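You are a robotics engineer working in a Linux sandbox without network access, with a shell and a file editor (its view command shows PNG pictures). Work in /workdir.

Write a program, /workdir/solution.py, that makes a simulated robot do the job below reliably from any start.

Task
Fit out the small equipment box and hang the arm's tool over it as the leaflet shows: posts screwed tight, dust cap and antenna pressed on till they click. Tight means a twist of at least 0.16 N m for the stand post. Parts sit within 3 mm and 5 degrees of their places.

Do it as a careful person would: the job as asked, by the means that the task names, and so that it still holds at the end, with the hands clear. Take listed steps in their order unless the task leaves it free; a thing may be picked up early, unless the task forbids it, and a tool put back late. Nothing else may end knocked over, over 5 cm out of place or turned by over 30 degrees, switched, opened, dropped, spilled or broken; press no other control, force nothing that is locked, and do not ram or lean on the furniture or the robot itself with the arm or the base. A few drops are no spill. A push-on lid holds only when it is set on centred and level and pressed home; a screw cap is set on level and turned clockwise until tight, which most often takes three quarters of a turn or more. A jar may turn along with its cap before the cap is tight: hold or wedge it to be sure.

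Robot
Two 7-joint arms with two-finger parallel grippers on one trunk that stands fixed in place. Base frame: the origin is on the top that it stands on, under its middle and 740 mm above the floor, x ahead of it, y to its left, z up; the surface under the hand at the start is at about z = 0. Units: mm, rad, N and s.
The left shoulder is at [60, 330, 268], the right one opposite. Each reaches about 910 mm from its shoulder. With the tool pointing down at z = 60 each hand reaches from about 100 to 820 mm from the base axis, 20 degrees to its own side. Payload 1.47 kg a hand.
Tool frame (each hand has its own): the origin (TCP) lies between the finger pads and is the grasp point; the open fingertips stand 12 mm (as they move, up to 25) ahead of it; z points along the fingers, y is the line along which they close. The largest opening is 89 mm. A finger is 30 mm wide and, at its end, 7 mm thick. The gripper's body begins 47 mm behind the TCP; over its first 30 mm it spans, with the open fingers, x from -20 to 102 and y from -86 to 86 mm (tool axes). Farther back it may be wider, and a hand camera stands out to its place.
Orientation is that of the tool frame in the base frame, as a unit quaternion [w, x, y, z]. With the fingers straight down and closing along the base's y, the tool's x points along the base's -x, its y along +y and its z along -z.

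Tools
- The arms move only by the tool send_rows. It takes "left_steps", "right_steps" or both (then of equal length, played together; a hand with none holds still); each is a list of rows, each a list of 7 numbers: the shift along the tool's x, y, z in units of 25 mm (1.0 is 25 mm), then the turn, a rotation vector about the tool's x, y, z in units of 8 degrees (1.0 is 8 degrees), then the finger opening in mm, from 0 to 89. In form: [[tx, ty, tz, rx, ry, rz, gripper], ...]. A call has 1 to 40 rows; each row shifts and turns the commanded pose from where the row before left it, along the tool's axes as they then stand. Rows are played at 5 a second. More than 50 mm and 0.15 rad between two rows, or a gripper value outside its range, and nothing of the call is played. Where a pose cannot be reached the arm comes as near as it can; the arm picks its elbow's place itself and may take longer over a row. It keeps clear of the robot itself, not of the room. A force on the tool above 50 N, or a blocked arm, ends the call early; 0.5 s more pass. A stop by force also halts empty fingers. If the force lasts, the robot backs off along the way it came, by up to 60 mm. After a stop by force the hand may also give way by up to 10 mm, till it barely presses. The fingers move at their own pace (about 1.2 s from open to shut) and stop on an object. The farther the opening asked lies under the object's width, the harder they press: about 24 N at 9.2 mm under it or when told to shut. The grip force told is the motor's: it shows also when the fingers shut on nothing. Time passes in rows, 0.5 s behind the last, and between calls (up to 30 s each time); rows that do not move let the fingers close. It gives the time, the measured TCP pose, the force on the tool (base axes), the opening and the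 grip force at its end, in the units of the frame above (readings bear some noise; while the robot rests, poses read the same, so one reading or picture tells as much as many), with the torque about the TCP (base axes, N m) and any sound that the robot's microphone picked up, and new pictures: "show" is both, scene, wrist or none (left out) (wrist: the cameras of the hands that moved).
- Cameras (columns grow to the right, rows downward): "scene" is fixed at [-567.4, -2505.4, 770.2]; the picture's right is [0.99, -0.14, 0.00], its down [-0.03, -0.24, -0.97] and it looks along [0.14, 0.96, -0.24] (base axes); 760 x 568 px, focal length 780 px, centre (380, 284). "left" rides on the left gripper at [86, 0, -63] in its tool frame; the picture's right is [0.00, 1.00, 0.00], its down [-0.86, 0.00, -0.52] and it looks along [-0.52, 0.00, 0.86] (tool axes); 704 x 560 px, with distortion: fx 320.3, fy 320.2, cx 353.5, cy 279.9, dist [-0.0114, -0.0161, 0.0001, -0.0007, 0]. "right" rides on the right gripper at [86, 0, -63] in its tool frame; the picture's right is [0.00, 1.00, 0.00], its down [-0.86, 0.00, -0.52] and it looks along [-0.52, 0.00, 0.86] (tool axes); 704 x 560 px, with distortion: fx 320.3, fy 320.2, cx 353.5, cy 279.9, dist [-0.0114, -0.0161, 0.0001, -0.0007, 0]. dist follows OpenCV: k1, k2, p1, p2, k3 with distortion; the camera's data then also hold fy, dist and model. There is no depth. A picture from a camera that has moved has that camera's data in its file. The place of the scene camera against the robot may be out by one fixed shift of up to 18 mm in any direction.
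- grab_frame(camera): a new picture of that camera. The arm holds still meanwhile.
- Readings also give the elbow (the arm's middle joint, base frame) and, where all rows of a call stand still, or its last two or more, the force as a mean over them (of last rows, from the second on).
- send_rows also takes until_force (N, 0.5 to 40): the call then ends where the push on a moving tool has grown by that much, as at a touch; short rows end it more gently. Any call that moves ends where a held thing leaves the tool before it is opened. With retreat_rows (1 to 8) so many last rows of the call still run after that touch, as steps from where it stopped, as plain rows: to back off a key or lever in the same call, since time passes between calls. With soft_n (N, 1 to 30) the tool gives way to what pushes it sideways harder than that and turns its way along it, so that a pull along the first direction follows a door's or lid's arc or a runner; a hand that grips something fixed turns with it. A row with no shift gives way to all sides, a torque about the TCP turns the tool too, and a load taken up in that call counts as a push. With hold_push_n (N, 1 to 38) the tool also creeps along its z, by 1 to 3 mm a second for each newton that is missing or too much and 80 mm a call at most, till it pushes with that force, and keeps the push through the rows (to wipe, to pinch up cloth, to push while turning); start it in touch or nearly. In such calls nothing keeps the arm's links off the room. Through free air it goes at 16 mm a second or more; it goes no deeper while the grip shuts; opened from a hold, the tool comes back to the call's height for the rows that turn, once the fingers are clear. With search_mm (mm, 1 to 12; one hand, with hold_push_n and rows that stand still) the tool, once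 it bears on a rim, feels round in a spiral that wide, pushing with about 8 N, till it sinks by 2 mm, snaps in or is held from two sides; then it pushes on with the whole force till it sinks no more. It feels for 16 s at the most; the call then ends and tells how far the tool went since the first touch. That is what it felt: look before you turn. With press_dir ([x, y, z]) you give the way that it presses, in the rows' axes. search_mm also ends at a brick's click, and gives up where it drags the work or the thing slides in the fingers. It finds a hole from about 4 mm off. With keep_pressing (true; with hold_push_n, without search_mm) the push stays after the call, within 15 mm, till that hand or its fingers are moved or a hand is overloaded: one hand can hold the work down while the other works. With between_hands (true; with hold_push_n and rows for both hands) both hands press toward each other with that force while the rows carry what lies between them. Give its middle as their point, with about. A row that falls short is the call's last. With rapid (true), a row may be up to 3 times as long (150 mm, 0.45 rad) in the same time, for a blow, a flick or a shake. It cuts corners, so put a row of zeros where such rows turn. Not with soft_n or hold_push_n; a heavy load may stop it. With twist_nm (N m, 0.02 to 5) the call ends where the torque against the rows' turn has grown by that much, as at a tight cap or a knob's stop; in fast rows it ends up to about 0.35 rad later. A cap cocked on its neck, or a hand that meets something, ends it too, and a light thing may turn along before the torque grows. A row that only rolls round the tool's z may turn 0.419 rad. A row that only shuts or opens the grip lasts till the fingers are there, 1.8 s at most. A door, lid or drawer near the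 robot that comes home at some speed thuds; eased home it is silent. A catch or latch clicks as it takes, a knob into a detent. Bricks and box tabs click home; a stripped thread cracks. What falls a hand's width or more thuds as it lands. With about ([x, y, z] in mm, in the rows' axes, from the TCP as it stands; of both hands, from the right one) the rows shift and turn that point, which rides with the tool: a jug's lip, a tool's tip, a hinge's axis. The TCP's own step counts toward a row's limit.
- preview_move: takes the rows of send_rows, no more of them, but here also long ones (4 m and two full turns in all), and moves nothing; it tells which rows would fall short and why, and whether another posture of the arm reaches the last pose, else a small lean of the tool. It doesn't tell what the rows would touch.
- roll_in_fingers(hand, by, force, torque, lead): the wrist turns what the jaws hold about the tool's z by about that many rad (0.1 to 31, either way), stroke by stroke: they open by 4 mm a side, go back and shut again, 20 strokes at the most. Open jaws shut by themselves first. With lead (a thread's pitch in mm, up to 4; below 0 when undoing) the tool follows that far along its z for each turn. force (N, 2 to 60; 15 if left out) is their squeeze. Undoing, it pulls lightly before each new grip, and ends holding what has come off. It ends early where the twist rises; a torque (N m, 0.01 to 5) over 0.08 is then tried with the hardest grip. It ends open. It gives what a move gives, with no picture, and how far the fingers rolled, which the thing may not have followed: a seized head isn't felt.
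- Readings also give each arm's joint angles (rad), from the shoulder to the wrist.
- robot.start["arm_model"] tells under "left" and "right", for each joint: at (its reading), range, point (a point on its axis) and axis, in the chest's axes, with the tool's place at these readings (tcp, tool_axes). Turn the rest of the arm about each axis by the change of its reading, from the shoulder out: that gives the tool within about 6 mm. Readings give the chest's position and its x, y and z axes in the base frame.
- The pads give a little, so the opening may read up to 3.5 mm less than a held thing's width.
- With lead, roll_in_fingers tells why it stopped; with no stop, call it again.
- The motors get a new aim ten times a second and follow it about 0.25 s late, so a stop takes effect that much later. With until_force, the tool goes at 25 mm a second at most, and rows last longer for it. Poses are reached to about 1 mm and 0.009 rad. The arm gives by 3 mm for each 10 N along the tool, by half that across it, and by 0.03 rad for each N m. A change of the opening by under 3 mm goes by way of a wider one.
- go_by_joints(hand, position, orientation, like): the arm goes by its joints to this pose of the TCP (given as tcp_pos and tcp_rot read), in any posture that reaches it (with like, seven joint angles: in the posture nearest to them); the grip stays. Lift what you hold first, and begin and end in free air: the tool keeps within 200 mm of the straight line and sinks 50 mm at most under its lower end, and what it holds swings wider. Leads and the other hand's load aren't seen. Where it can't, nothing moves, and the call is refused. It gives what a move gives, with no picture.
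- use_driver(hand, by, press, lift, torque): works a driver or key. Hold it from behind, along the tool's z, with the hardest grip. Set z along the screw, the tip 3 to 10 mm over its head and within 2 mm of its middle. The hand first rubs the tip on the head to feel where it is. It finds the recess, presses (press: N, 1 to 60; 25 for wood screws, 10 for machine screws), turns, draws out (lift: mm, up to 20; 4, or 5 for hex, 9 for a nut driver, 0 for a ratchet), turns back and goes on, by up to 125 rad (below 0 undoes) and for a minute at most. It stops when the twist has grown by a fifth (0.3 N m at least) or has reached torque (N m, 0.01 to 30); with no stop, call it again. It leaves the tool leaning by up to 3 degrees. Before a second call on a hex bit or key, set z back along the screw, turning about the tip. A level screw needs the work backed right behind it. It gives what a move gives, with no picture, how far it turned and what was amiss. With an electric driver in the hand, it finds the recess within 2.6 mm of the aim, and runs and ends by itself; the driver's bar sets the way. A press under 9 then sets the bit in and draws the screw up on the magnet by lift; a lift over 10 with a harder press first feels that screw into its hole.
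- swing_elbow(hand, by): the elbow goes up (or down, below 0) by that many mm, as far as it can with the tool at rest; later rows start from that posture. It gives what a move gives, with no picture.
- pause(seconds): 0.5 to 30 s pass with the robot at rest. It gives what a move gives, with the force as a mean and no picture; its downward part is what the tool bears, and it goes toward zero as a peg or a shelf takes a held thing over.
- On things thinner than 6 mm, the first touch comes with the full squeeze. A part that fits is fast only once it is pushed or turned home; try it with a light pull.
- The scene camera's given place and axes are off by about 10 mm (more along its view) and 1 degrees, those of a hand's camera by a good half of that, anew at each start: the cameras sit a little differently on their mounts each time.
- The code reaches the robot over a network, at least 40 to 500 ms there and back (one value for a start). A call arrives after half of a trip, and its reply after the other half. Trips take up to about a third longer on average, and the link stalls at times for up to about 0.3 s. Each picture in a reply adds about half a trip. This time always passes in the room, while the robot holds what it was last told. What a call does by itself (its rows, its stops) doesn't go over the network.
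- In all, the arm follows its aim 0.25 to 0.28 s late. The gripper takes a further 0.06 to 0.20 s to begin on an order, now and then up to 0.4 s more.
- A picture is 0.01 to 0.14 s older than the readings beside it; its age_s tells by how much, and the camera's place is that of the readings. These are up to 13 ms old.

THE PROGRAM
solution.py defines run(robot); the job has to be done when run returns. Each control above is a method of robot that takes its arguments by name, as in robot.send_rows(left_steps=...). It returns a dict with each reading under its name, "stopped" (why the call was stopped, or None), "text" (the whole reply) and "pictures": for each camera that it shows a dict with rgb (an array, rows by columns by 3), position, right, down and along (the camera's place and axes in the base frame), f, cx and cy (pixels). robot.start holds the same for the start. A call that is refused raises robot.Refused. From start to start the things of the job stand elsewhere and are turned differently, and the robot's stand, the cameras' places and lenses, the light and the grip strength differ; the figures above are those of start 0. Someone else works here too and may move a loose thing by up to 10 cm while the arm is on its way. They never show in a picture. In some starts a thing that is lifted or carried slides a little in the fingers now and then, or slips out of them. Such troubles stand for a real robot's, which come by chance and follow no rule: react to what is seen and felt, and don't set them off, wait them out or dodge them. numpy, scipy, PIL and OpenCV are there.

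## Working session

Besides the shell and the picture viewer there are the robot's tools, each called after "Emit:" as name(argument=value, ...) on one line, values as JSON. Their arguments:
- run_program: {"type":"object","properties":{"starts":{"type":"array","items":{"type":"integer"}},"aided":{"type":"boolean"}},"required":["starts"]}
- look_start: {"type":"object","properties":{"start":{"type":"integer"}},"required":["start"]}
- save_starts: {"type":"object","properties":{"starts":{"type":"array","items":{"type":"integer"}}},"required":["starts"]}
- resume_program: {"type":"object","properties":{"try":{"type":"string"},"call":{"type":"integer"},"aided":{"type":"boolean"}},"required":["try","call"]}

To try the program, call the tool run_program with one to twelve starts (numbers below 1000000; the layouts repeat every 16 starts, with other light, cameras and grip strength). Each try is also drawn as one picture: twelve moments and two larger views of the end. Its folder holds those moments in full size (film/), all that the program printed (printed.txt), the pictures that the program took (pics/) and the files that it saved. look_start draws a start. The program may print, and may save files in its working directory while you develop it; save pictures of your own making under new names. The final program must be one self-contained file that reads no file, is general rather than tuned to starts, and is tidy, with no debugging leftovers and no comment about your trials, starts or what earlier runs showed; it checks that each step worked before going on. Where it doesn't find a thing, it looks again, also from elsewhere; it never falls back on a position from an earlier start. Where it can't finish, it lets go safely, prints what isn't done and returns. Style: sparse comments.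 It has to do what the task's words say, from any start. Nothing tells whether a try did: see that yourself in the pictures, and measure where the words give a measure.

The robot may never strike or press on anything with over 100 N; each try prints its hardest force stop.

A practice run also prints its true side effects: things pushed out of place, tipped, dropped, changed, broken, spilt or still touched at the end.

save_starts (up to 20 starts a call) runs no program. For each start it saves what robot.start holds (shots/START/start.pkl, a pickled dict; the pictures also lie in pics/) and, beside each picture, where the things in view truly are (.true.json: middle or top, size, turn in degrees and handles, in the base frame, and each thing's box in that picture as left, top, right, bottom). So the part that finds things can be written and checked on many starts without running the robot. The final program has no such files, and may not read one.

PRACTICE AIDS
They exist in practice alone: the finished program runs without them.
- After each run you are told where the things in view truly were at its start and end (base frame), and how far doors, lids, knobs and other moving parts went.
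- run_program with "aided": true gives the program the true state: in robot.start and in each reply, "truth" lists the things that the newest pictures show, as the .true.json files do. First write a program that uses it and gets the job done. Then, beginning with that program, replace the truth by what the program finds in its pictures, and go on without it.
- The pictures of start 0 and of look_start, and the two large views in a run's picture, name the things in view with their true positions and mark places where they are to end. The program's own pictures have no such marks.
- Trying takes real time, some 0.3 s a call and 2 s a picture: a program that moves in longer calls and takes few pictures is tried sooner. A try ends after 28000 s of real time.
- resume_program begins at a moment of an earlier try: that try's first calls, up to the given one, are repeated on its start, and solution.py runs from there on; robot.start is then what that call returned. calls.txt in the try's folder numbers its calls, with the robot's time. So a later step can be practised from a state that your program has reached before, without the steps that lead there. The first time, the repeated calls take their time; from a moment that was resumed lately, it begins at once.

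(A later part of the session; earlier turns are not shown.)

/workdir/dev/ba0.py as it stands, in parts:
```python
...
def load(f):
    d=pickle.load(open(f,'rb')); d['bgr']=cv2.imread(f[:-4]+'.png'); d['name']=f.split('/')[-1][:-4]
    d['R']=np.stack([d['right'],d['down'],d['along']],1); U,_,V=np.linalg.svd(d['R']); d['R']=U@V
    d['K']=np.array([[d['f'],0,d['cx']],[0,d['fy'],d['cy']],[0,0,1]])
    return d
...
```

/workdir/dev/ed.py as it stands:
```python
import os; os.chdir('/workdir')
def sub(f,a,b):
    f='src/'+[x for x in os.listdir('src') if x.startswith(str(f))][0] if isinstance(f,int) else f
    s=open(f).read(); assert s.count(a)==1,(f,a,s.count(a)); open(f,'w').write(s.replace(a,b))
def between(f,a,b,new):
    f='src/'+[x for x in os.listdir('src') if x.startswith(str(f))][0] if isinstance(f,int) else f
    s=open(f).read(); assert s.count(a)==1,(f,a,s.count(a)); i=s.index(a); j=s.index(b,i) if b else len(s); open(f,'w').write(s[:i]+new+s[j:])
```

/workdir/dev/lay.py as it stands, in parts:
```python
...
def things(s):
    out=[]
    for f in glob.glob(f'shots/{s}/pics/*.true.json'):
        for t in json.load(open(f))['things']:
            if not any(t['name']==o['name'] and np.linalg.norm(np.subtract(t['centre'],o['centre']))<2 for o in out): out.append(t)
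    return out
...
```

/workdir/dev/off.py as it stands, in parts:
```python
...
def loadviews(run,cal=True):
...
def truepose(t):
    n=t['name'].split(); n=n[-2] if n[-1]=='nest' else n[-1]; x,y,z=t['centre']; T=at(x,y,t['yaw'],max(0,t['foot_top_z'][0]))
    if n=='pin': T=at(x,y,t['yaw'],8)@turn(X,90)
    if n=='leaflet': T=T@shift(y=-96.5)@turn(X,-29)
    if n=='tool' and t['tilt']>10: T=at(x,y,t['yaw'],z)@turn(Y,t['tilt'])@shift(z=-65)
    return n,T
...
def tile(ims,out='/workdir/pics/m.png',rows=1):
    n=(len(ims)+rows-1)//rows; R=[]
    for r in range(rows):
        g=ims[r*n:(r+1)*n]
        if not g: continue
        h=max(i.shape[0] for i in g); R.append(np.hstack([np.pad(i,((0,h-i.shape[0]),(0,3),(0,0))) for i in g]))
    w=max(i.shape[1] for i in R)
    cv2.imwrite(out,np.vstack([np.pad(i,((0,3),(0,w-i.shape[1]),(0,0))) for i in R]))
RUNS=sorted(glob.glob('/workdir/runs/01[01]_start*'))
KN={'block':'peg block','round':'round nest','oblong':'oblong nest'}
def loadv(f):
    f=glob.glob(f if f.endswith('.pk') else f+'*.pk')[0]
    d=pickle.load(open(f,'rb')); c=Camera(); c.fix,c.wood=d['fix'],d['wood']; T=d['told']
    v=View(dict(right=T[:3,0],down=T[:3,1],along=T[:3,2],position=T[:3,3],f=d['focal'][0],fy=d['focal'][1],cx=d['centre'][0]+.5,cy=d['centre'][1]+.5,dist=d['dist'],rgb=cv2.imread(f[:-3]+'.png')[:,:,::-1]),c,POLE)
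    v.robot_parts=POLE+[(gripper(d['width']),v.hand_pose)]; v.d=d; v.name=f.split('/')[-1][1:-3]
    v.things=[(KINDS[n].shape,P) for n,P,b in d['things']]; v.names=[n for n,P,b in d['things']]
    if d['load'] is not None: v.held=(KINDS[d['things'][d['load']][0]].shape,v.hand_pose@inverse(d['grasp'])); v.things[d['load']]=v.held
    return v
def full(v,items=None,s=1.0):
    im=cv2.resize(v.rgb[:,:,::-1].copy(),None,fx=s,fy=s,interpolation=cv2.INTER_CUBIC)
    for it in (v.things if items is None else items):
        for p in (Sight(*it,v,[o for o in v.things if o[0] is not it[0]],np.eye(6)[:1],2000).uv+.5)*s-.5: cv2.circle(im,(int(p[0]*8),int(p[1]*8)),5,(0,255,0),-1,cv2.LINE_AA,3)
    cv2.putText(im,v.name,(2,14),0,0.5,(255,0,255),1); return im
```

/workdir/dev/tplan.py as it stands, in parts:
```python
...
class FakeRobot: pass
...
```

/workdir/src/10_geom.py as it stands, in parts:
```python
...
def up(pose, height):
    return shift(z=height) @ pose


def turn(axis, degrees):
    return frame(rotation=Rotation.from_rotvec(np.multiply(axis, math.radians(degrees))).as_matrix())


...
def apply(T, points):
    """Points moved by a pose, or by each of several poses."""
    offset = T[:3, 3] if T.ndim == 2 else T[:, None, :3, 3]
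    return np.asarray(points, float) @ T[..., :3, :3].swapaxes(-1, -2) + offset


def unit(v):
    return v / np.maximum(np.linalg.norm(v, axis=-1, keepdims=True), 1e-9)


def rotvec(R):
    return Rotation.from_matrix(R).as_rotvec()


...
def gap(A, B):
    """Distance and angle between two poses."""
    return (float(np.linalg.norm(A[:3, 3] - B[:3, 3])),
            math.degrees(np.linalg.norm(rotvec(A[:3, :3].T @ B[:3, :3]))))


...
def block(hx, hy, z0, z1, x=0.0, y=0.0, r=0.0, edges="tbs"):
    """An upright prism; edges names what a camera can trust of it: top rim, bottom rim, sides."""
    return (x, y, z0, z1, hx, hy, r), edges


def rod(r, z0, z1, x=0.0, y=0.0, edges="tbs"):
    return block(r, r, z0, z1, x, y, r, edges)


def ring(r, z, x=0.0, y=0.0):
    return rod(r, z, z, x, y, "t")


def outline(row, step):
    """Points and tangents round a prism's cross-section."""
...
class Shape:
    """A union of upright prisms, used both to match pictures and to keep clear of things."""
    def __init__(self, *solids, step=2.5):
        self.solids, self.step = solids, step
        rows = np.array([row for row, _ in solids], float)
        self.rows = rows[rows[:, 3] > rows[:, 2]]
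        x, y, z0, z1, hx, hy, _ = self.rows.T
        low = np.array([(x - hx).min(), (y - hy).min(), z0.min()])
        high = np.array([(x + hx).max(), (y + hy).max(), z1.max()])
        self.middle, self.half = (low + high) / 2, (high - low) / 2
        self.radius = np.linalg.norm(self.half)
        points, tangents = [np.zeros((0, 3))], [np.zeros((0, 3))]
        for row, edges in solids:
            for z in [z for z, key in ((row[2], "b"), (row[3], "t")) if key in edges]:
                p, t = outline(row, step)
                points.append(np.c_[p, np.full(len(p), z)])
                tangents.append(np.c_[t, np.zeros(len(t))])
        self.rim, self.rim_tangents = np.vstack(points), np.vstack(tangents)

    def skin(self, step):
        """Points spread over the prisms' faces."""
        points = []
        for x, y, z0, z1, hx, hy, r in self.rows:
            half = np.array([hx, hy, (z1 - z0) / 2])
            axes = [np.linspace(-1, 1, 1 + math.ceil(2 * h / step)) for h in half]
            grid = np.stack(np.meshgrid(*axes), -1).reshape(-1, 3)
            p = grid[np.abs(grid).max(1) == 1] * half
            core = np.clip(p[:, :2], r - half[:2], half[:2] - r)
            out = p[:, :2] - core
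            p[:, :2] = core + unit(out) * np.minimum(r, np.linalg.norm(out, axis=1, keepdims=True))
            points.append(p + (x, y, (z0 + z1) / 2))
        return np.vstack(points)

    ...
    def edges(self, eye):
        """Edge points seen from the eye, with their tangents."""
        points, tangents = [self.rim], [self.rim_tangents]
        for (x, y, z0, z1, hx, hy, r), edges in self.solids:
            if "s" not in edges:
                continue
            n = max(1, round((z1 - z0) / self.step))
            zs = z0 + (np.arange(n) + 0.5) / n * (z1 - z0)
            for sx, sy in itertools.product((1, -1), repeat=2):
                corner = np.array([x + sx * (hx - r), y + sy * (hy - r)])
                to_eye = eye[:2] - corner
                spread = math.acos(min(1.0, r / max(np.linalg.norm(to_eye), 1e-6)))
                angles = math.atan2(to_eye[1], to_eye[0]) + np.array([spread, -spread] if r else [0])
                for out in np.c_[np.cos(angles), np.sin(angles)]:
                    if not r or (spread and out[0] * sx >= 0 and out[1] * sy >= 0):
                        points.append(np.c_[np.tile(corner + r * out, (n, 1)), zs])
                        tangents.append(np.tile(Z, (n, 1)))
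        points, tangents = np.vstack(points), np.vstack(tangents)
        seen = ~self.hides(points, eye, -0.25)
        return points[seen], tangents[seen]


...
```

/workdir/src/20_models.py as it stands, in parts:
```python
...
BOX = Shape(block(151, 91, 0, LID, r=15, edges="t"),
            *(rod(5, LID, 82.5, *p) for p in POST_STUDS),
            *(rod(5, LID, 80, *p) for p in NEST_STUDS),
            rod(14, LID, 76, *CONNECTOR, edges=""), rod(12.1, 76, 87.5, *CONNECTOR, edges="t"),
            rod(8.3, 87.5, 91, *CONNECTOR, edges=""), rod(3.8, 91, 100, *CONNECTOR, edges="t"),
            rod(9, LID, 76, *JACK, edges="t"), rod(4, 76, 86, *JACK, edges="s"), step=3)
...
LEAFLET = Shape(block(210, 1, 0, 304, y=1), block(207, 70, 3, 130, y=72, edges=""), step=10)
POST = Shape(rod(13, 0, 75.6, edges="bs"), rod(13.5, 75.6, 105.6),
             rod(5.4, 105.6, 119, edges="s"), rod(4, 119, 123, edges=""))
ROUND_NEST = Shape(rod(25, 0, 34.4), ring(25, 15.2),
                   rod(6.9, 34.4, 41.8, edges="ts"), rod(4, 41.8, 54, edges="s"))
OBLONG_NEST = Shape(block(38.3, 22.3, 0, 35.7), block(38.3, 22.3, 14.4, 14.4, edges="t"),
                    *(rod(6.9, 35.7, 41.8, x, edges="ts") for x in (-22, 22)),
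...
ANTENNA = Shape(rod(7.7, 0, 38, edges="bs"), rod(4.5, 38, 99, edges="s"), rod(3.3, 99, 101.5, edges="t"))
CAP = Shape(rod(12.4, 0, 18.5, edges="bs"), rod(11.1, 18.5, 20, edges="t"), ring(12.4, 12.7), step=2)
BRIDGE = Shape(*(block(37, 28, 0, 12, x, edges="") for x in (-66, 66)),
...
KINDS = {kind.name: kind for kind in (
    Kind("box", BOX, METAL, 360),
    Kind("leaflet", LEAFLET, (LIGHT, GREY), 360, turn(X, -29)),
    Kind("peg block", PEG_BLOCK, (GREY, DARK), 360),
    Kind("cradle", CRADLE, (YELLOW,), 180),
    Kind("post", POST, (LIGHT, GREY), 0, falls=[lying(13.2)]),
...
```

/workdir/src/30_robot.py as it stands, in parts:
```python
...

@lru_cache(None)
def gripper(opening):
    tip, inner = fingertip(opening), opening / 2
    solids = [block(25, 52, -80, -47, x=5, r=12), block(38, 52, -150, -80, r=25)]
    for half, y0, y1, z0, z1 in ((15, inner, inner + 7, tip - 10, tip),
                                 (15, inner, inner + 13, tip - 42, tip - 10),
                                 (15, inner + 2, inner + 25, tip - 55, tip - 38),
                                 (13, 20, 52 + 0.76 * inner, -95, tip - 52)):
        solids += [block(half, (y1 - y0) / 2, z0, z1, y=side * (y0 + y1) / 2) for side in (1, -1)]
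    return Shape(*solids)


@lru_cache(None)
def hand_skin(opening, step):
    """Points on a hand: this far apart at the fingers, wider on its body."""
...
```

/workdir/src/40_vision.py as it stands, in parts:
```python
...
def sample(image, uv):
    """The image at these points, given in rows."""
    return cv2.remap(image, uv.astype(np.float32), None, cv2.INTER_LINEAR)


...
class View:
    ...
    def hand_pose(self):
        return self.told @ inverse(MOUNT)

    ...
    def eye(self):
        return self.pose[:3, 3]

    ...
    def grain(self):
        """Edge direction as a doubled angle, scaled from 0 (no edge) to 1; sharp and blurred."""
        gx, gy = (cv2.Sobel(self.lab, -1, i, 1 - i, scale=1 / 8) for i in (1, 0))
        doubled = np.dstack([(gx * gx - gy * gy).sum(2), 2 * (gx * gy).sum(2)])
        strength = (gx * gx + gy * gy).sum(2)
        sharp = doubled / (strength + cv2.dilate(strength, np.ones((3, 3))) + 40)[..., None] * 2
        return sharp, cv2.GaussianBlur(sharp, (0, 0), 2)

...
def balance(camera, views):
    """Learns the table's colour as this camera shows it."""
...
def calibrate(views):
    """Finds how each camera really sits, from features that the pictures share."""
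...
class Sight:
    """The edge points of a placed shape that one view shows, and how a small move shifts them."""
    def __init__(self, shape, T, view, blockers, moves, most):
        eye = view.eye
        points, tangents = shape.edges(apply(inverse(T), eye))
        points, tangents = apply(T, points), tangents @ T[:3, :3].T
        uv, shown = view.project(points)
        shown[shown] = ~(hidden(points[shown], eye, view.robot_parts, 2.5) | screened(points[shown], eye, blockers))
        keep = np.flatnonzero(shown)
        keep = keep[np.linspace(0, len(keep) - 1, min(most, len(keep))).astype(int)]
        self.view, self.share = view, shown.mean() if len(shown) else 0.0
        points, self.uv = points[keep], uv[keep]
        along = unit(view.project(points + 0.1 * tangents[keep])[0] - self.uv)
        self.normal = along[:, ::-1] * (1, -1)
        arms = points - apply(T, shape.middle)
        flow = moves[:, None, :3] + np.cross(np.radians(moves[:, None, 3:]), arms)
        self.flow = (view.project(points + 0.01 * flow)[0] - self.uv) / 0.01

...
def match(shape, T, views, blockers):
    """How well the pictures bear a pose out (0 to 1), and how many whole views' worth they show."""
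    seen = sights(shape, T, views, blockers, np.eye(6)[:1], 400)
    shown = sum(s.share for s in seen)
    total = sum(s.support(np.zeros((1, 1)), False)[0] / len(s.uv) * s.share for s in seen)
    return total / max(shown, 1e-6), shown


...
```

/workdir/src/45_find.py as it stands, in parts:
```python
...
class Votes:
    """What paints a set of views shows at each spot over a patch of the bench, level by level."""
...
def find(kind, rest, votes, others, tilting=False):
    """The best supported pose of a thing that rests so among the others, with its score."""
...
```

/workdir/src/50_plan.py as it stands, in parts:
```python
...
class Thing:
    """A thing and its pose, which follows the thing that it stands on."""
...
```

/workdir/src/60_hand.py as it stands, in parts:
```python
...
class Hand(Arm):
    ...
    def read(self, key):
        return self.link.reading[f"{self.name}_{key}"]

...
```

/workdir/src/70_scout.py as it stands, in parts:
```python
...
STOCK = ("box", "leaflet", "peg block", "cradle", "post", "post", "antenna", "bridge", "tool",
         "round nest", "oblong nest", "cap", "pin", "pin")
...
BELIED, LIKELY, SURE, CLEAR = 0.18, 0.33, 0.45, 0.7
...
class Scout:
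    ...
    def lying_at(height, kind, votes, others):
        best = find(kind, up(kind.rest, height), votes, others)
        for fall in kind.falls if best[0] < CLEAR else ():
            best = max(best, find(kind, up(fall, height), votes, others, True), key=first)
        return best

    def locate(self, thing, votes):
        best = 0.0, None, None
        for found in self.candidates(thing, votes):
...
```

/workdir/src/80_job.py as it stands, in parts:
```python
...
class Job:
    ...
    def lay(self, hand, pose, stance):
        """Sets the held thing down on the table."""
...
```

View /workdir/start0/pics/000_scene.png

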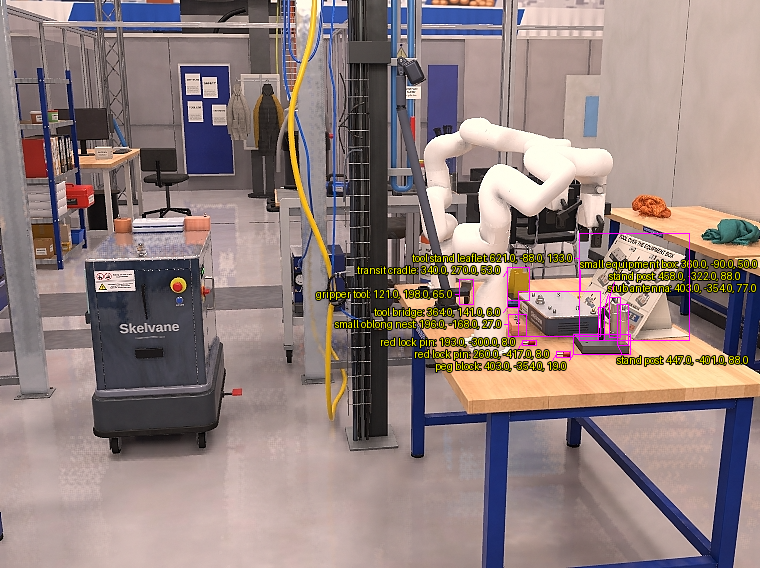

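```bash
cd /workdir && cat dev/dim2.py dev/dim3.py dev/lay.py | head -120; ls runs/010_start16 | head -50
```

```text
exec(open('/workdir/dev/off.py').read())
MV=np.eye(6)[:1]
def model_pts(items,v,block):
    U,N=[np.zeros((0,2))],[np.zeros((0,2))];S=[]
    for k,(sh,T) in enumerate(items):
        s=Sight(sh,T,v,block(v)+[o for j,o in enumerate(items) if j!=k],MV,3000); S.append(s)
        if len(s.uv): U.append(s.uv); N.append(s.normal)
    return np.vstack(U),np.vstack(N),S
def fitdims(make,x0,views,block=lambda v:[],rads=(4,3,2,1.5,1.5),prior=0.05):
    names=list(x0); x=np.array([x0[k] for k in names],float); xs=x.copy()
    mk=lambda x,v: make(v,**dict(zip(names,x)))
    for rad in rads:
        obs=[]
        for v in views:
            a,n,S=model_pts(mk(x,v),v,block)
            if len(a)<5: obs.append(None); continue
            off,w=np.hstack([s.offsets(rad) for s in S if len(s.uv)]); k=w>0.3
            obs.append(((a+n*off[:,None])[k],n[k]) if k.sum() else None)
        def res(x):
            out=[]
            for v,ob in zip(views,obs):
                if ob is None: continue
                o,n=ob; a,m,_=model_pts(mk(x,v),v,block); d=np.linalg.norm(o[:,None]-a[None],axis=2)+8*(1-np.abs(n@m.T)); j=d.argmin(1)
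                out.append(np.clip(((o-a[j])*m[j]).sum(1)*np.sign((m[j]*n).sum(1)),-6,6))
            return np.concatenate(out+[(x-xs)*prior])
        r=res(x); J=np.stack([(res(x+0.02*e)-r)/0.02 for e in np.eye(len(x))],1); bad=np.abs(J).max(1)>25
        dx=0*x
        for it in range(5):
            w=1/(1+((r+J@dx)/(0.3*rad))**2)*~bad; dx=-np.linalg.solve(J.T@(J*w[:,None]),J.T@(w*r))
        x=x+dx
    print({k:round(float(a),2) for k,a in zip(names,x)},'med',np.median(abs(res(x))).round(2))
    return lambda v: mk(x,v)
def runviews(run,a=0,b=999):
    return [loadv(f) for f in sorted(glob.glob(f'/workdir/runs/{run}*/v*.pk')) if a<=int(f.split('/')[-1][1:4])<=b]
exec(open('/workdir/dev/dim2.py').read())
import io,contextlib,copy
R=[runviews(r) for r in ('015_start1','017_start1','017_start2')]
def close(name,most=220):
    out=[]
    for V in R:
        for i,v in enumerate(V):
            for k,n in enumerate(v.names):
                if n==name and v.things[k][1] is not None:
                    sh,T=v.things[k]; m=apply(T,sh.middle)
                    tr=[t for t in v.d['truth'] or [] if t['name'].endswith(name) and np.linalg.norm(t['centre']-m)<1.9 and abs(t['tilt']-lean(T))<2]
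                    if tr and np.linalg.norm(m-v.eye)<most and v.project(m)[1]:
                        w=copy.copy(v); w.T=T; w.others=[t for j,t in enumerate(v.things) if j!=k and t[1] is not None]
                        if match(sh,T,[w],w.others)[1]>.3: out.append(w)
    out.sort(key=lambda v:np.linalg.norm(v.T[:3,3]-v.eye)); return out[:14]
def run(name,make,x0):
    V=close(name); x=dict(x0); print(name,len(V),[round(float(match(KINDS[name].shape,v.T,[v],v.others)[0]),2) for v in V])
    for it in range(3):
        sh=make(**x)
        for v in V:
            r=unit(apply(v.T,sh.middle)-v.eye); a=unit(np.cross(r,v.pose[:3,0])); b=np.cross(r,a)
            v.T=polish(sh,v.T,[v],v.others,np.c_[[a,b],np.zeros((2,3))]*.4)
        f=io.StringIO()
        with contextlib.redirect_stdout(f): mk=fitdims(lambda v,**k:[(make(**k),v.T)],x,V,lambda v:v.others,rads=(3-it/2,1.5),prior=.3)
        s=f.getvalue(); x=eval(s[:s.index('}')+1])
    print(s,[round(float(match(make(**x),v.T,[v],v.others)[0]),2) for v in V])
    return [over(mk(v),v,260,v.others,pad=12) for v in (V[0],V[len(V)//2],V[-1])]
import json,glob,numpy as np,cv2,math
def things(s):
    out=[]
    for f in glob.glob(f'shots/{s}/pics/*.true.json'):
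        for t in json.load(open(f))['things']:
            if not any(t['name']==o['name'] and np.linalg.norm(np.subtract(t['centre'],o['centre']))<2 for o in out): out.append(t)
    return out
if __name__=='__main__':
    ims=[]
    for s in range(16):
        T=things(s); im=np.full((400,560,3),255,np.uint8)
        def px(p): return (int(280-p[1]*0.45),int(340-p[0]*0.45))
        for y in (330,-330): cv2.circle(im,px((60,y)),int(63*0.45),(0,0,0),1)
        cv2.circle(im,px((0,0)),int(45*0.45),(0,0,0),1)
        print(s,' | '.join(f"{t['name'].split()[-2][:3] if 'nest' in t['name'] else t['name'].split()[-1]} {t['centre'][0]:.0f},{t['centre'][1]:.0f},{t['yaw']:.0f}"+(f" T{t['tilt']}" if t['tilt'] not in (0,) and 'pin' not in t['name'] else '') for t in sorted(T,key=lambda t:t['name'])))
        for t in T:
            a=math.radians(t['yaw']); R=np.array([[math.cos(a),-math.sin(a)],[math.sin(a),math.cos(a)]]); h=np.array(t['size'][:2])/2
            if 'pin' in t['name']: h=np.array([8,20.5])
            P=[px(np.array(t['centre'][:2])+R@(h*k)) for k in ((1,1),(1,-1),(-1,-1),(-1,1))]
            c={'pin':(0,0,255),'cap':(0,200,200),'bridge':(255,0,0),'nest':(0,128,255),'tool':(255,0,255),'cradle':(0,160,0)}.get(t['name'].split()[-1],(90,90,90))
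            cv2.polylines(im,[np.array(P)],True,c,1,cv2.LINE_AA)
        cv2.putText(im,str(s),(5,20),0,0.7,(0,0,0),2); cv2.rectangle(im,(0,0),(559,399),(0,0,0)); ims.append(im)
    cv2.imwrite('pics/lay.png',np.vstack([np.hstack(ims[i:i+4]) for i in range(0,16,4)]))
L00.pkl
L00.png
L01.pkl
L01.png
L02.pkl
L02.png
L03.pkl
L03.png
L04.pkl
L04.png
L05.pkl
L05.png
L06.pkl
L06.png
L10.pkl
L10.png
L11.pkl
L11.png
R00.pkl
R00.png
R01.pkl
R01.png
R02.pkl
R02.png
R03.pkl
R03.png
R04.pkl
R04.png
R05.pkl
R05.png
R06.pkl
R06.png
R10.pkl
R10.png
R11.pkl
R11.png
calls.txt
film.png
fix.npy
printed.txt
solution.py
start.pk
```

```bash
cd /workdir && export OMP_NUM_THREADS=1 OPENBLAS_NUM_THREADS=1 && cat > /tmp/a.py <<'E'
exec(open('/workdir/dev/off.py').read())
def sup(item,v,size=420,pad=12):
    s=Sight(*item,v,[o for o in v.things if o[1] is not item[1]],np.eye(6)[:1],2000)
    a=s.uv; nx,ny=s.normal.T; g=sample(v.grain[0],a[None])[0]; w=g[:,0]*(nx*nx-ny*ny)+g[:,1]*2*nx*ny
    c=(a.min(0)+a.max(0))/2; half=(a.max(0)-a.min(0)).max()/2+pad; k=size/2/half
    M=np.array([[k,0,size/2-c[0]*k],[0,k,size/2-c[1]*k]]); im=cv2.warpAffine(v.rgb[:,:,::-1].copy(),M,(size,size),flags=cv2.INTER_CUBIC)
    for p,x in zip(a*k+M[:,2],w): cv2.circle(im,(int(p[0]*8),int(p[1]*8)),8,(0,255,0) if x>0.4 else (0,200,255) if x>0.15 else (0,0,255),-1,cv2.LINE_AA,3)
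    cv2.putText(im,f'{v.name} {w.mean():.2f}',(2,12),0,0.45,(255,0,255),1); return im
if __name__=='__main__':
    ims=[]
    for f,i in (('018_start4/v015',4),('018_start4/v016',4),('018_start4/v026',5),('018_start3/v020',5),('018_start9/v015',4),('018_start4/v010',4)):
        v=loadv('/workdir/runs/'+f) if 'v010' not in f else None
        if v: 
            k=min((j for j,n in enumerate(v.names) if n=='post'),key=lambda j:np.linalg.norm(v.things[j][1][:2,3]-v.hand_pose[:2,3])); ims.append(sup(v.things[k],v))
    tile(ims,rows=2)
E
cp /tmp/a.py dev/sup.py; python /tmp/a.py
```

```text
(no output)
```

View /workdir/pics/m.png

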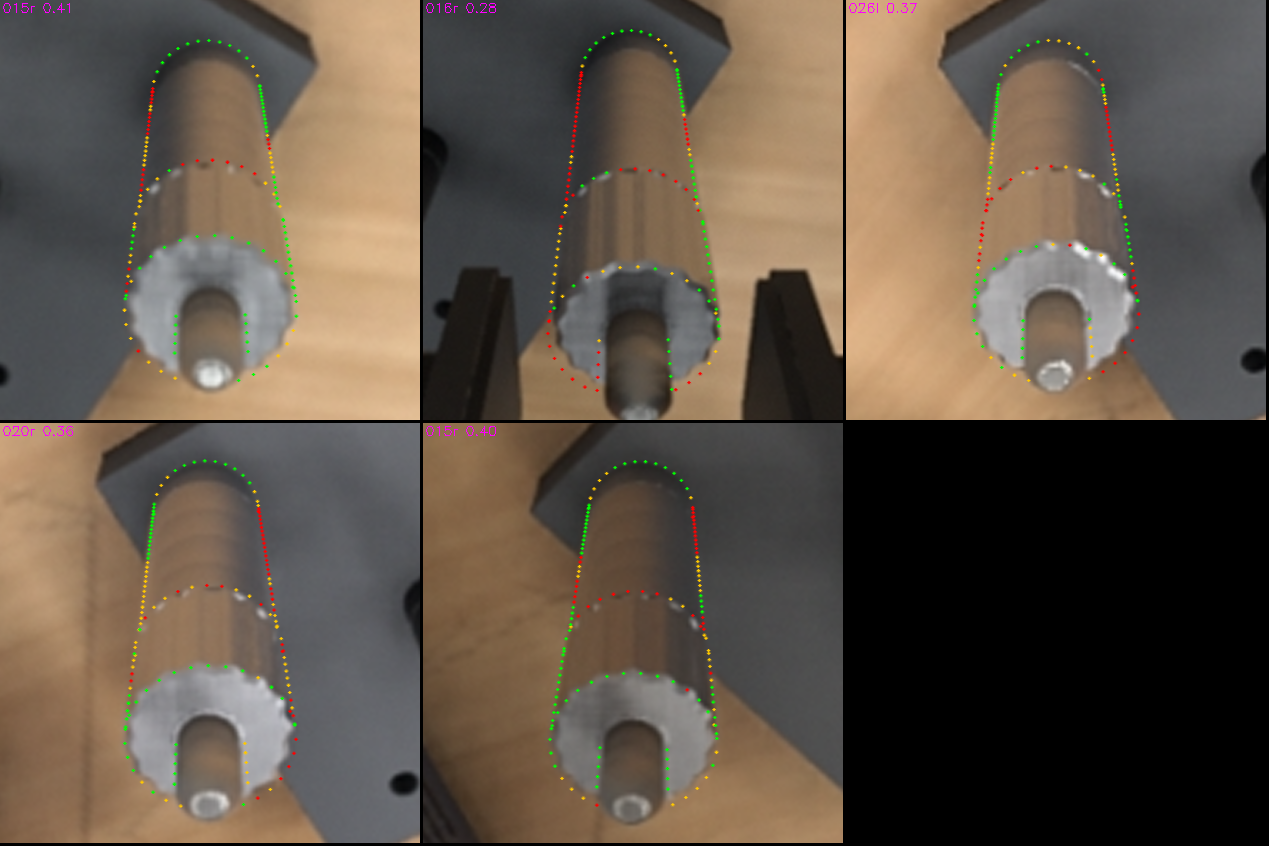

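```bash
cd /workdir && export OMP_NUM_THREADS=1 OPENBLAS_NUM_THREADS=1 && cat > /tmp/e.py <<'E'
exec(open('/workdir/dev/ed.py').read())
sub(10,'''    """An upright prism; edges names what a camera can trust of it: top rim, bottom rim, sides."""''',
'''    """An upright prism; edges names what a camera can trust of it: top rim, bottom rim, sides, a fine seam."""''')
sub(10,'''def ring(r, z, x=0.0, y=0.0):
    return rod(r, z, z, x, y, "t")
''','''def ring(r, z, x=0.0, y=0.0, edges="t"):
    return rod(r, z, z, x, y, edges)
''')
between(10,'''        points, tangents = [np.zeros((0, 3))], [np.zeros((0, 3))]''','''    def skin(''','''
    @lru_cache(None)
    def rims(self, near):
        """Points and tangents of the level edges; fine seams show only from near."""
        points, tangents = [np.zeros((0, 3))], [np.zeros((0, 3))]
        for row, edges in self.solids:
            for z, key in ((row[2], "b"), (row[3], "t"), (row[3], "f"))[:2 + near]:
                if key in edges:
                    p, t = outline(row, self.step)
                    points.append(np.c_[p, np.full(len(p), z)])
                    tangents.append(np.c_[t, np.zeros(len(t))])
        return np.vstack(points), np.vstack(tangents)

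''')
sub(10,'''        points, tangents = [self.rim], [self.rim_tangents]
''','''        points, tangents = ([part] for part in self.rims(bool(np.linalg.norm(eye - self.middle) < 220)))
''')
sub(20,'''POST = Shape(rod(13, 0, 75.6, edges="bs"), rod(13.5, 75.6, 105.6),
             rod(5.4, 105.6, 119, edges="s"), rod(4, 119, 123, edges=""))
ROUND_NEST = Shape(rod(25, 0, 34.4), ring(25, 15.2),''','''POST = Shape(rod(13, 0, 75.6, edges="bs"), rod(13.5, 75.6, 105.6, edges="ts"),
             rod(5.4, 105.6, 119, edges="s"), rod(4, 119, 123, edges=""), ring(2.7, 123, edges="f"))
ROUND_NEST = Shape(rod(25, 0, 34.4), ring(25, 15.2, edges="f"),''')
sub(20,'block(38.3, 22.3, 14.4, 14.4, edges="t")','block(38.3, 22.3, 14.4, 14.4, edges="f")')
sub(20,'ring(12.4, 12.7), step=2)','ring(12.4, 12.7, edges="f"), step=2)')
sub(40,'''        keep = np.flatnonzero(shown)
        keep = keep[np.linspace(0, len(keep) - 1, min(most, len(keep))).astype(int)]
        self.view, self.share = view, shown.mean() if len(shown) else 0.0
''','''        lengths = np.linalg.norm(np.cross(tangents, unit(points - eye)), axis=1)
        total = lengths @ shown
        keep = np.searchsorted(np.cumsum(lengths * shown), np.linspace(0.4, total - 0.4, min(most, int(total))))
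        self.view, self.share = view, total / max(lengths.sum(), 1)
''')
sub(70,'''        for fall in kind.falls if best[0] < CLEAR else ():
            best = max(best, find(kind, up(fall, height), votes, others, True), key=first)
''','''        for fall in kind.falls if best[0] < CLEAR else ():
            score, pose = find(kind, up(fall, height), votes, others, True)
            if score:
                afloat = abs(apply(pose, kind.shape.skin(4))[:, 2].min() - height)
                best = max(best, (score - 0.05 - 0.03 * max(afloat - 3, 0), pose), key=first)
''')
E
python /tmp/e.py; python dev/sup.py
cat > dev/tfind.py <<'E'
__name__='m'
exec(open('/workdir/dev/tplan.py').read())
def survey_views(run):
    if glob.glob(run+'/L00.pkl'):
        V,truth=loadviews(run); V=[v for n,v in V.items() if n[1]=='0']
        for c in {id(v.camera):v.camera for v in V}.values(): balance(c,[v for v in V if v.camera is c])
    else:
        F=sorted(glob.glob(run+'/v*.pk')); V=[]; truth=[]; S=pickle.load(open(run+'/stateS.pk','rb')) if os.path.exists(run+'/stateS.pk') else None
        for f in F[:14]:
            d=pickle.load(open(f,'rb')); v=loadv(f); v.camera.fix,v.camera.wood=S['cams'][f[-4]=='r']; V.append(v)
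    truth=lay.things(int(run.split('start')[1])%16)
    return V,truth
for a in sys.argv[1:]:
    run=RUNS[int(a)] if a.isdigit() else glob.glob(f'/workdir/runs/{a}')[0]
    V,truth=survey_views(run); things=[truepose(t) for t in truth]
    r=FakeRobot(); r.start=pickle.load(open(run+'/start.pk','rb')); J=Job(r); J.bench.things=[Thing(KINDS[n]) for n in STOCK]
    t0=time.time(); votes=Votes(V); out=[]; C=J.scout.candidates
    def cand(th,v):
        th.sc=[]
        for c in C(th,v): th.sc.append(c[0]); yield c
    J.scout.candidates=cand
    for th in J.bench.things:
        J.scout.locate(th,votes); k=th.kind
        if th.lost: out.append(f'!!{th.name} LOST {max(th.sc):.2f}'); continue
        T=th.pose; G=[P for n,P in things if KN.get(n,n)==th.name] or [T]; P=min(G,key=lambda P:np.linalg.norm(apply(P,k.shape.middle)-th.middle))
        e=np.linalg.norm(apply(P,k.shape.middle)-th.middle)
        an=min(gap(P@turn(Z,y),T)[1] for y in range(0,360,k.symmetry)) if k.symmetry else math.degrees(math.acos(min(1,P[:3,2]@T[:3,2])))
        out.append(f"{th.name[:3]} {100*max(th.sc):.0f}"+(f"!!{e:.0f}/{an:.0f}" if (e>2.5 or an>4) and th.name!='leaflet' else ''))
    print(a,' '.join(out),round(time.time()-t0),flush=True)
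E
(python dev/tfind.py 0 1 2 3 4 5 6 7 018_start5 018_start7 > /tmp/o1 2>&1 &  python dev/tfind.py 8 9 10 11 12 13 14 15 018_start8 018_start9 > /tmp/o2 2>&1; wait); cat /tmp/o1 /tmp/o2
```

```text
0 box 67 lea 67 peg 70 cra 76 pos 57 pos 54 ant 68 bri 85 too 67 rou 75 obl 66 cap 76 pin 59 pin 58 58
1 box 67 lea 62 peg 71 cra 76 pos 52 pos 55 ant 69 bri 85 too 66 rou 72 obl 61 cap 75 pin 58 pin 56 53
2 box 68 lea 63 peg 73 cra 74 pos 55 pos 52 ant 70 bri 84 too 65 rou 74 obl 62 cap 77 pin 57 pin 57 45
3 box 68 lea 64 peg 73 cra 77 pos 55 pos 57 ant 69 bri 85 too 68 rou 73 obl 63 cap 75 pin 63 pin 57 43
4 box 67 lea 66 peg 72 cra 73 pos 58 pos 52 ant 68 bri 83 too 66 rou 72 obl 63 cap 76 pin 57 pin 56!!252/30 46
5 box 66 lea 63 peg 74 cra 75 pos 55 pos 55 ant 67 bri 82 too 71 rou 75 obl 65 cap 76 pin 60 pin 58 41
6 box 66 lea 57 peg 69 cra 68 pos 55 pos 53 ant 64 bri 84 too 44 rou 68 obl 60 cap 76 pin 55!!351/32 pin 57 76
7 box 67 lea 61 peg 70 cra 77 pos 55 pos 51 ant 67 bri 86 too 70 rou 73 obl 63 cap 76 pin 59 pin 58 47
018_start5 box 65 lea 64 peg 74 cra 74 pos 59 pos 57 ant 66 bri 81 too 72 rou 74 obl 63 cap 74 pin 60 pin 58 38
018_start7 box 66 lea 64 peg 71 cra 76 pos 55 pos 51 ant 67 bri 84 too 70 rou 74 obl 66 cap 76 pin 59 pin 58 37
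8 box 69 lea 69 peg 71 cra 76 pos 57 pos 48 ant 67 bri 85 too 70 rou 72 obl 60 cap 76 pin 57 pin 57 53
9 !!box LOST 0.31 lea 71 peg 40 cra 75 pos 58 pos 47!!3/0 ant 72 bri 85 too 73 rou 72 obl 48 cap 76 pin 50!!2/5 pin 48!!2/5 33
10 box 68 lea 64 peg 74 cra 76 pos 56 pos 52 ant 68 bri 86 too 71 rou 73 obl 67 cap 75 pin 54 pin 62 41
11 box 67 lea 62 peg 71 cra 78 pos 53 pos 58 ant 67 bri 87 too 67 rou 73 obl 60 cap 76 pin 58 pin 56 48
12 box 68 lea 65 peg 73 cra 78 pos 55 pos 55 ant 67 bri 86 too 71 rou 70 obl 64 cap 77 pin 61!!180/94 pin 58 39
13 box 66 lea 55 peg 71 cra 76 pos 57 pos 57 ant 67 bri 85 too 68 rou 68 obl 64 cap 74 pin 57 pin 56 56
14 box 69 lea 61 peg 72 cra 77 pos 56 pos 52 ant 69 bri 87 too 70 rou 71 obl 66 cap 75 pin 62 pin 55 50
15 box 67 lea 68 peg 71 cra 73 pos 54 pos 54 ant 65 bri 85 too 68 rou 73 obl 64 cap 76 pin 58 pin 55 44
018_start8 box 67 lea 64 peg 71 cra 77 pos 55 pos 47 ant 67 bri 85 too 68 rou 74 obl 62 cap 74 pin 57 pin 57 44
018_start9 box 69 lea 63 peg 70 cra 76 pos 56 pos 56 ant 67 bri 86 too 70 rou 72 obl 65 cap 76 pin 59 pin 58 38
```

View /workdir/pics/m.png

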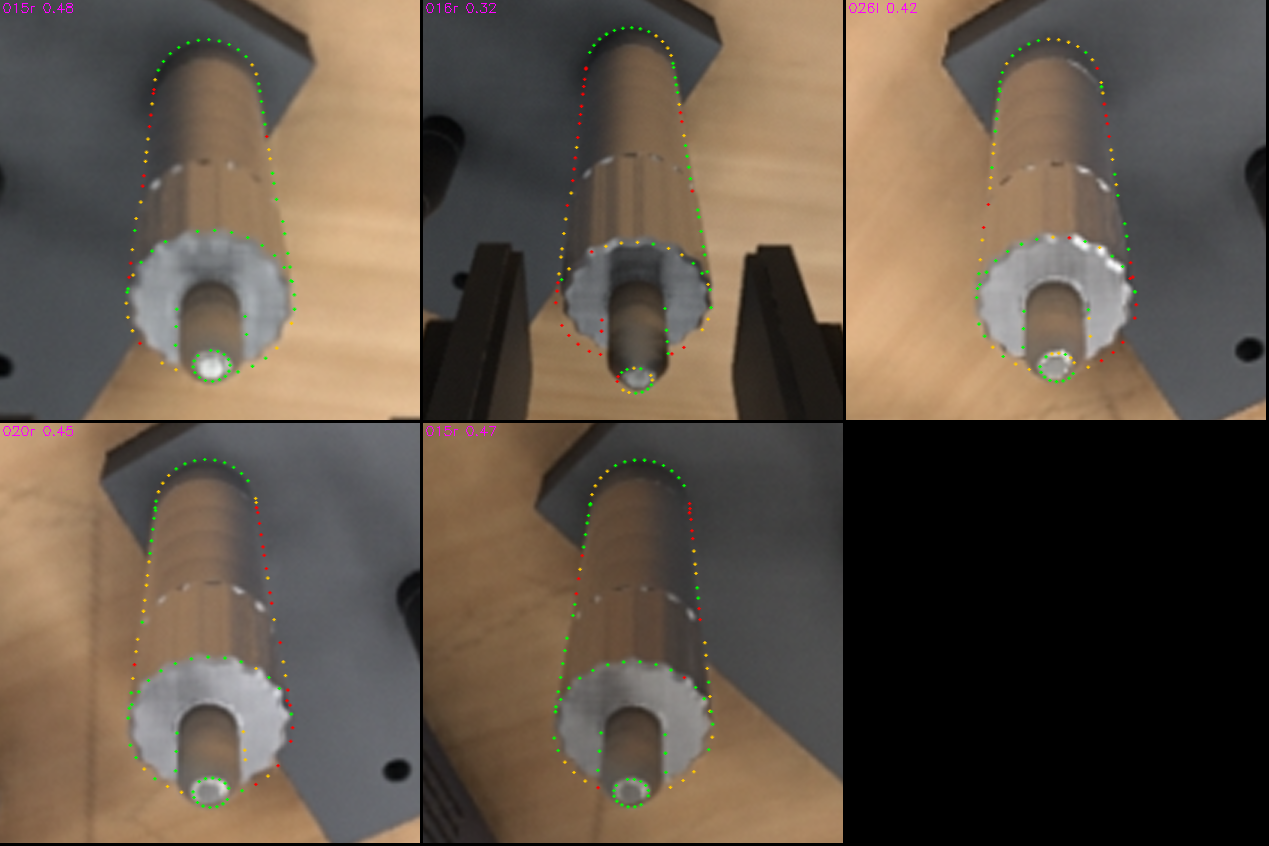

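```bash
cd /workdir && export OMP_NUM_THREADS=1 OPENBLAS_NUM_THREADS=1 && cat > /tmp/a.py <<'E'
__name__='m'
exec(open('/workdir/dev/tplan.py').read())
for i in (4,6,12): print(i,[t['centre'] for t in lay.things(i) if 'pin' in t['name']],[t['centre'] for t in loadviews(RUNS[i])[1] if 'pin' in t['name']])
run=RUNS[9]; V,truth=loadviews(run); print(run,len(V),[(t['name'],t['centre']) for t in truth if 'box' in t['name'] or 'peg' in t['name']])
print([ (f[:3,3],np.degrees(rotvec(f[:3,:3]))) for f in np.load(run+'/fix.npy')])
W=[v for n,v in V.items() if n[1]=='0']; print([v.name for v in W])
calibrate(W); print([ (c.fix[:3,3],np.degrees(rotvec(c.fix[:3,:3]))) for c in (W[0].camera,W[-1].camera)])
T=[truepose(t)[1] for t in truth if 'box' in t['name']][0]
print([round(float(match(BOX,T,[v],[])[0]),2) for v in W])
E
python /tmp/a.py
```

```text
4 [[220.0, -121.0, 8.0]] [[220.0, -121.0, 8.0], [87.0, 93.0, 8.0]]
6 [[274.0, -321.0, 8.0]] [[94.0, -20.0, 8.0], [274.0, -321.0, 8.0]]
12 [[224.0, -157.0, 8.0]] [[224.0, -157.0, 8.0], [109.0, -18.0, 8.0]]
/workdir/runs/011_start25 7 [('peg block', [361.0, -489.0, 19.0])]
[(array([-1.86, -6.41,  3.38]), array([ 0.26, -0.07,  0.11])), (array([0., 0., 0.]), array([0., 0., 0.]))]
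['L00', 'L01', 'L02', 'L03', 'L04', 'L05', 'L06']
[(array([-1.84, -6.42,  3.38]), array([ 0.26, -0.07,  0.11])), (array([-1.84, -6.42,  3.38]), array([ 0.26, -0.07,  0.11]))]Traceback (most recent call last):
  File "/tmp/a.py", line 8, in <module>
    T=[truepose(t)[1] for t in truth if 'box' in t['name']][0]
      ~~~~~~~~~~~~~~~~~~~~~~~~~~~~~~~~~~~~~~~~~~~~~~~~~~~~~^^^
IndexError: list index out of range
```

```bash
cd /workdir && grep -n "" runs/018_start3/log.txt | sed -n '95,135p' | cut -c1-330; sed -n '88,98p' runs/018_start3/calls.txt | cut -c1-200; grep -h "roll" runs/01[5-8]*/log.txt | cut -c1-260 | awk '{$2="";$5="";$6="";$7="";$8="";print}' | head -50
```

```text
95:. 022r confirm box True by (0 0 0) true(0.3 0.3 0) y-90
96:. #88 send r t243 (395.6 -175.6 195.4) F(0.5 0.2 -0.9) w26.6 
97:- 023r inhand 0.62 (was 0.61) (-0.1 0.1 -0.1)/-0.0 true(0.3 0.6 0)
98:. 023r confirm box True by (0.2 0 0) true(0.1 0.3 0) y-90
99:. #90 send r t244 (395.4 -175.6 189.7) F(-0.1 -0.3 -0.9) w26.6 
100:. #91 send r t245 (396.5 -175.5 184.1) F(1.1 -0.7 -1.7) w26.6 
101:- #92 send r t247 (395.8 -175.3 172.7) F(-0.2 0.1 -0.2) w26.6  TOUCH
102:- #93 roll r t311 (395.4 -175.2 168.7) F(0 0.3 -1.3) w41.0 {'by': 25} fingers rolled: 18.675 strokes: 7
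103:- #94 roll r t380 (396.2 -174.7 169.2) F(0 0.3 -0.4) w41.0 {'by': 25} fingers rolled: 15.708 strokes: 6
104:. #95 send r t381 (396.2 -174.7 169.2) F(0.7 0.5 -0.6) w41.0 
105:. #96 send r t382 (396.3 -174.8 249.9) F(-0.3 0.4 0.5) w41.0 
106:! TROUBLE Trouble the post is not fast
107:. #97 send r t386 (397.4 -174.6 309.5) F(-1.1 0.6 0.4) w41.0 
108:. #98 go_b r t391 (325.3 -104.9 409) F(0.3 0.5 -0.9) w41.0 
109:. #100 go_b r t394 (395.2 -176.4 425.7) F(0 -0.3 0) w41.0 
110:. #102 go_b r t396 (466.1 -245.5 409.1) F(0.2 -0.5 0.8) w41.0 
111:. #104 go_b r t398 (395.8 -274.8 408.9) F(-0.1 0.3 0.2) w41.0 
112:! locate post [0.66] (395.8 -175.2 69.7) y-150 l0 box true(0 0.3 0.8) 0s
113:+ carry post (395.8 -175.2 69.7) y-150 l0 left tilt 0 w26 cost 0.0+0.6+0.6   #105 cpu 69
114:. #106 send l t402 (390.1 519.9 399.8) F(0 1 0.2) w36.1 
115:. #107 go_b r t406 (389.7 -520.2 400.5) F(0.8 -0.7 -0.3) w41.0 
116:. #108 go_b l t409 (549.7 215 345.6) F(-0.9 0.1 0.5) w36.1 
117:. #109 go_b l t411 (397.2 -174.8 248.6) F(0.2 -0.3 0.7) w36.1 
118:- 028l refit post 0.57 by (-0.1 0.7 0) true(0.1 -0.3 0.8)
119:. #111 send l t415 (395.8 -174.5 200.3) F(0.7 0.3 -0.6) w36.1 
120:- 029l refit post 0.57 by (0 0.1 0) true(0.1 -0.4 0.8)
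121:. #113 send l t417 (396.4 -175.6 183) F(-0.6 -0.5 1.1) w36.1 
122:. #114 send l t418 (396.3 -174.8 168.4) F(0.5 -1.2 0.2) w36.1 
123:. #115 send l t419 (396 -175 168.5) F(-0.8 -2.1 0.3) w25.8 
124:- #116 roll l t492 (396.2 -175.5 172) F(0 0 0.1) w39.2 {'by': -25.132741228718345} fingers rolled: -15.376 strokes: 7
125:. #117 send l t493 (396.2 -175.5 172) F(-0.8 -0.3 0.3) w25.6 
126:- #118 send l t495 (395.8 -174.7 190.6) F(-3.9 7.6 1.9) w25.6  TOUCH
127:. #119 send l t498 (395.8 -174.8 190.9) F(0.4 -0.6 0) w35.5 
128:. #120 send l t500 (396.9 -175.2 267.2) F(0.4 0.4 0.6) w35.5 
129:! TROUBLE Trouble the post did not come up
130:. #121 go_b l t503 (548.6 217.5 354) F(-1.3 -0.8 -0.1) w35.5 
131:. #122 go_b l t506 (390.3 519.7 400.3) F(-0.3 0.3 0.1) w35.5 
132:. #123 go_b r t509 (394.8 -74.5 277) F(-0.8 -0.4 0.9) w41.0 
133:. #125 go_b r t511 (395 -175.4 294.5) F(0.6 0.4 0.1) w41.0 
134:. #127 go_b r t514 (494.5 -175.4 276.5) F(-0.5 -0.2 -0.4) w41.0 
135:. #129 go_b r t515 (465.6 -246.3 277.1) F(0.6 -0.2 0.4) w41.0 
88 242.7 s send_rows
89 242.9 s grab_frame
90 244.2 s send_rows
91 245.2 s send_rows
92 246.8 s send_rows
93 310.9 s roll_in_fingers
94 379.7 s roll_in_fingers
95 380.6 s send_rows
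96 382.4 s send_rows
97 385.5 s send_rows
98 391.2 s go_by_joints
-  roll r     F(-1.2 0.4 0.2) w41.0 {'by': 25} fingers rolled: 18.326 strokes: 7
-  roll r     F(0 0 -0.4) w40.6 {'by': 25} fingers rolled: 0.646 strokes: 2 stopped: the twist at the wrist rose to the torque asked for
-  roll r     F(0.2 0.6 0) w40.3 {'by': 25} fingers rolled: 18.675 strokes: 7
-  roll r     F(1 0.7 0.2) w39.4 {'by': 25} fingers rolled: 0.017 strokes: 2 stopped: the twist at the wrist rose to the torque asked for
-  roll r     F(-0.3 0.6 -0.6) w40.3 {'by': 25} fingers rolled: 18.675 strokes: 7
-  roll r     F(0.2 0.2 -0.6) w40.3 {'by': 25} fingers rolled: 0.017 strokes: 2 stopped: the twist at the wrist rose to the torque asked for
-  roll l     F(0.5 0.5 -0.2) w39.3 {'by': 25} fingers rolled: 18.5 strokes: 7
-  roll l     F(-0.2 0 -0.1) w39.3 {'by': 25} fingers rolled: 0.175 strokes: 2 stopped: the twist at the wrist rose to the torque asked for
-  roll r     F(0.1 1.4 0.4) w41.2 {'by': 25} fingers rolled: 18.326 strokes: 7
-  roll r     F(0.3 -0.2 0.5) w40.5 {'by': 25} fingers rolled: 0.541 strokes: 2 stopped: the twist at the wrist rose to the torque asked for
-  roll r     F(0 0.3 -1.3) w41.0 {'by': 25} fingers rolled: 18.675 strokes: 7
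-  roll r     F(0 0.3 -0.4) w41.0 {'by': 25} fingers rolled: 15.708 strokes: 6
-  roll l     F(0 0 0.1) w39.2 {'by': -25.132741228718345} fingers rolled: -15.376 strokes: 7
-  roll r     F(-0.7 0 -0.5) w40.9 {'by': 25} fingers rolled: 18.675 strokes: 7
-  roll r     F(-0.2 -0.2 0.8) w40.9 {'by': 25} fingers rolled: 0.192 strokes: 2 stopped: the twist at the wrist rose to the torque asked for
-  roll l     F(0.4 -0.2 -0.2) w40.7 {'by': 25} fingers rolled: 18.326 strokes: 7
-  roll l     F(1.1 -0.5 -0.5) w40.4 {'by': 25} fingers rolled: 0.628 strokes: 2 stopped: the twist at the wrist rose to the torque asked for
-  roll l     F(0 0 0.5) w40.8 {'by': 25} fingers rolled: 18.675 strokes: 7
-  roll l     F(-0.4 0.1 -0.1) w40.4 {'by': 25} fingers rolled: 0.192 strokes: 2 stopped: the twist at the wrist rose to the torque asked for
-  roll l     F(-0.7 0.4 -0.1) w41.2 {'by': 25} fingers rolled: 18.326 strokes: 7
-  roll l     F(-0.2 0 0) w40.8 {'by': 25} fingers rolled: 5.899 strokes: 5 stopped: the twist at the wrist rose to the torque asked for
-  roll r     F(-0.1 -0.1 -0.2) w40.4 {'by': 25} fingers rolled: 18.326 strokes: 7
-  roll r     F(-0.1 0.6 -0.2) w39.2 {'by': 25} fingers rolled: 0.367 strokes: 2 stopped: the twist at the wrist rose to the torque asked for
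-  roll r     F(0.2 -0.1 -0.7) w41.3 {'by': 25} fingers rolled: 18.326 strokes: 7
-  roll r     F(-0.5 0.1 -0.2) w40.4 {'by': 25} fingers rolled: 0.646 strokes: 2 stopped: the twist at the wrist rose to the torque asked for
-  roll r     F(0.4 0.9 -1.3) w41.1 {'by': 25} fingers rolled: 18.326 strokes: 7
-  roll r     F(0 0.2 -0.1) w40.0 {'by': 25} fingers rolled: 0.716 strokes: 2 stopped: the twist at the wrist rose to the torque asked for
-  roll l     F(-0.2 -0.2 0.6) w40.1 {'by': 25} fingers rolled: 18.5 strokes: 7
-  roll l     F(-0.2 -0.1 0.9) w39.2 {'by': 25} fingers rolled: 0.192 strokes: 2 stopped: the twist at the wrist rose to the torque asked for
-  roll r     F(0.4 -0.5 0.5) w39.3 {'by': 25} fingers rolled: 18.326 strokes: 7
-  roll r     F(-0.3 0.1 0) w39.7 {'by': 25} fingers rolled: 0.367 strokes: 2 stopped: the twist at the wrist rose to the torque asked for
-  roll r     F(-0.3 -0.2 0) w39.7 {'by': 25} fingers rolled: 18.972 strokes: 8 stopped: the twist at the wrist rose to the torque asked for
```

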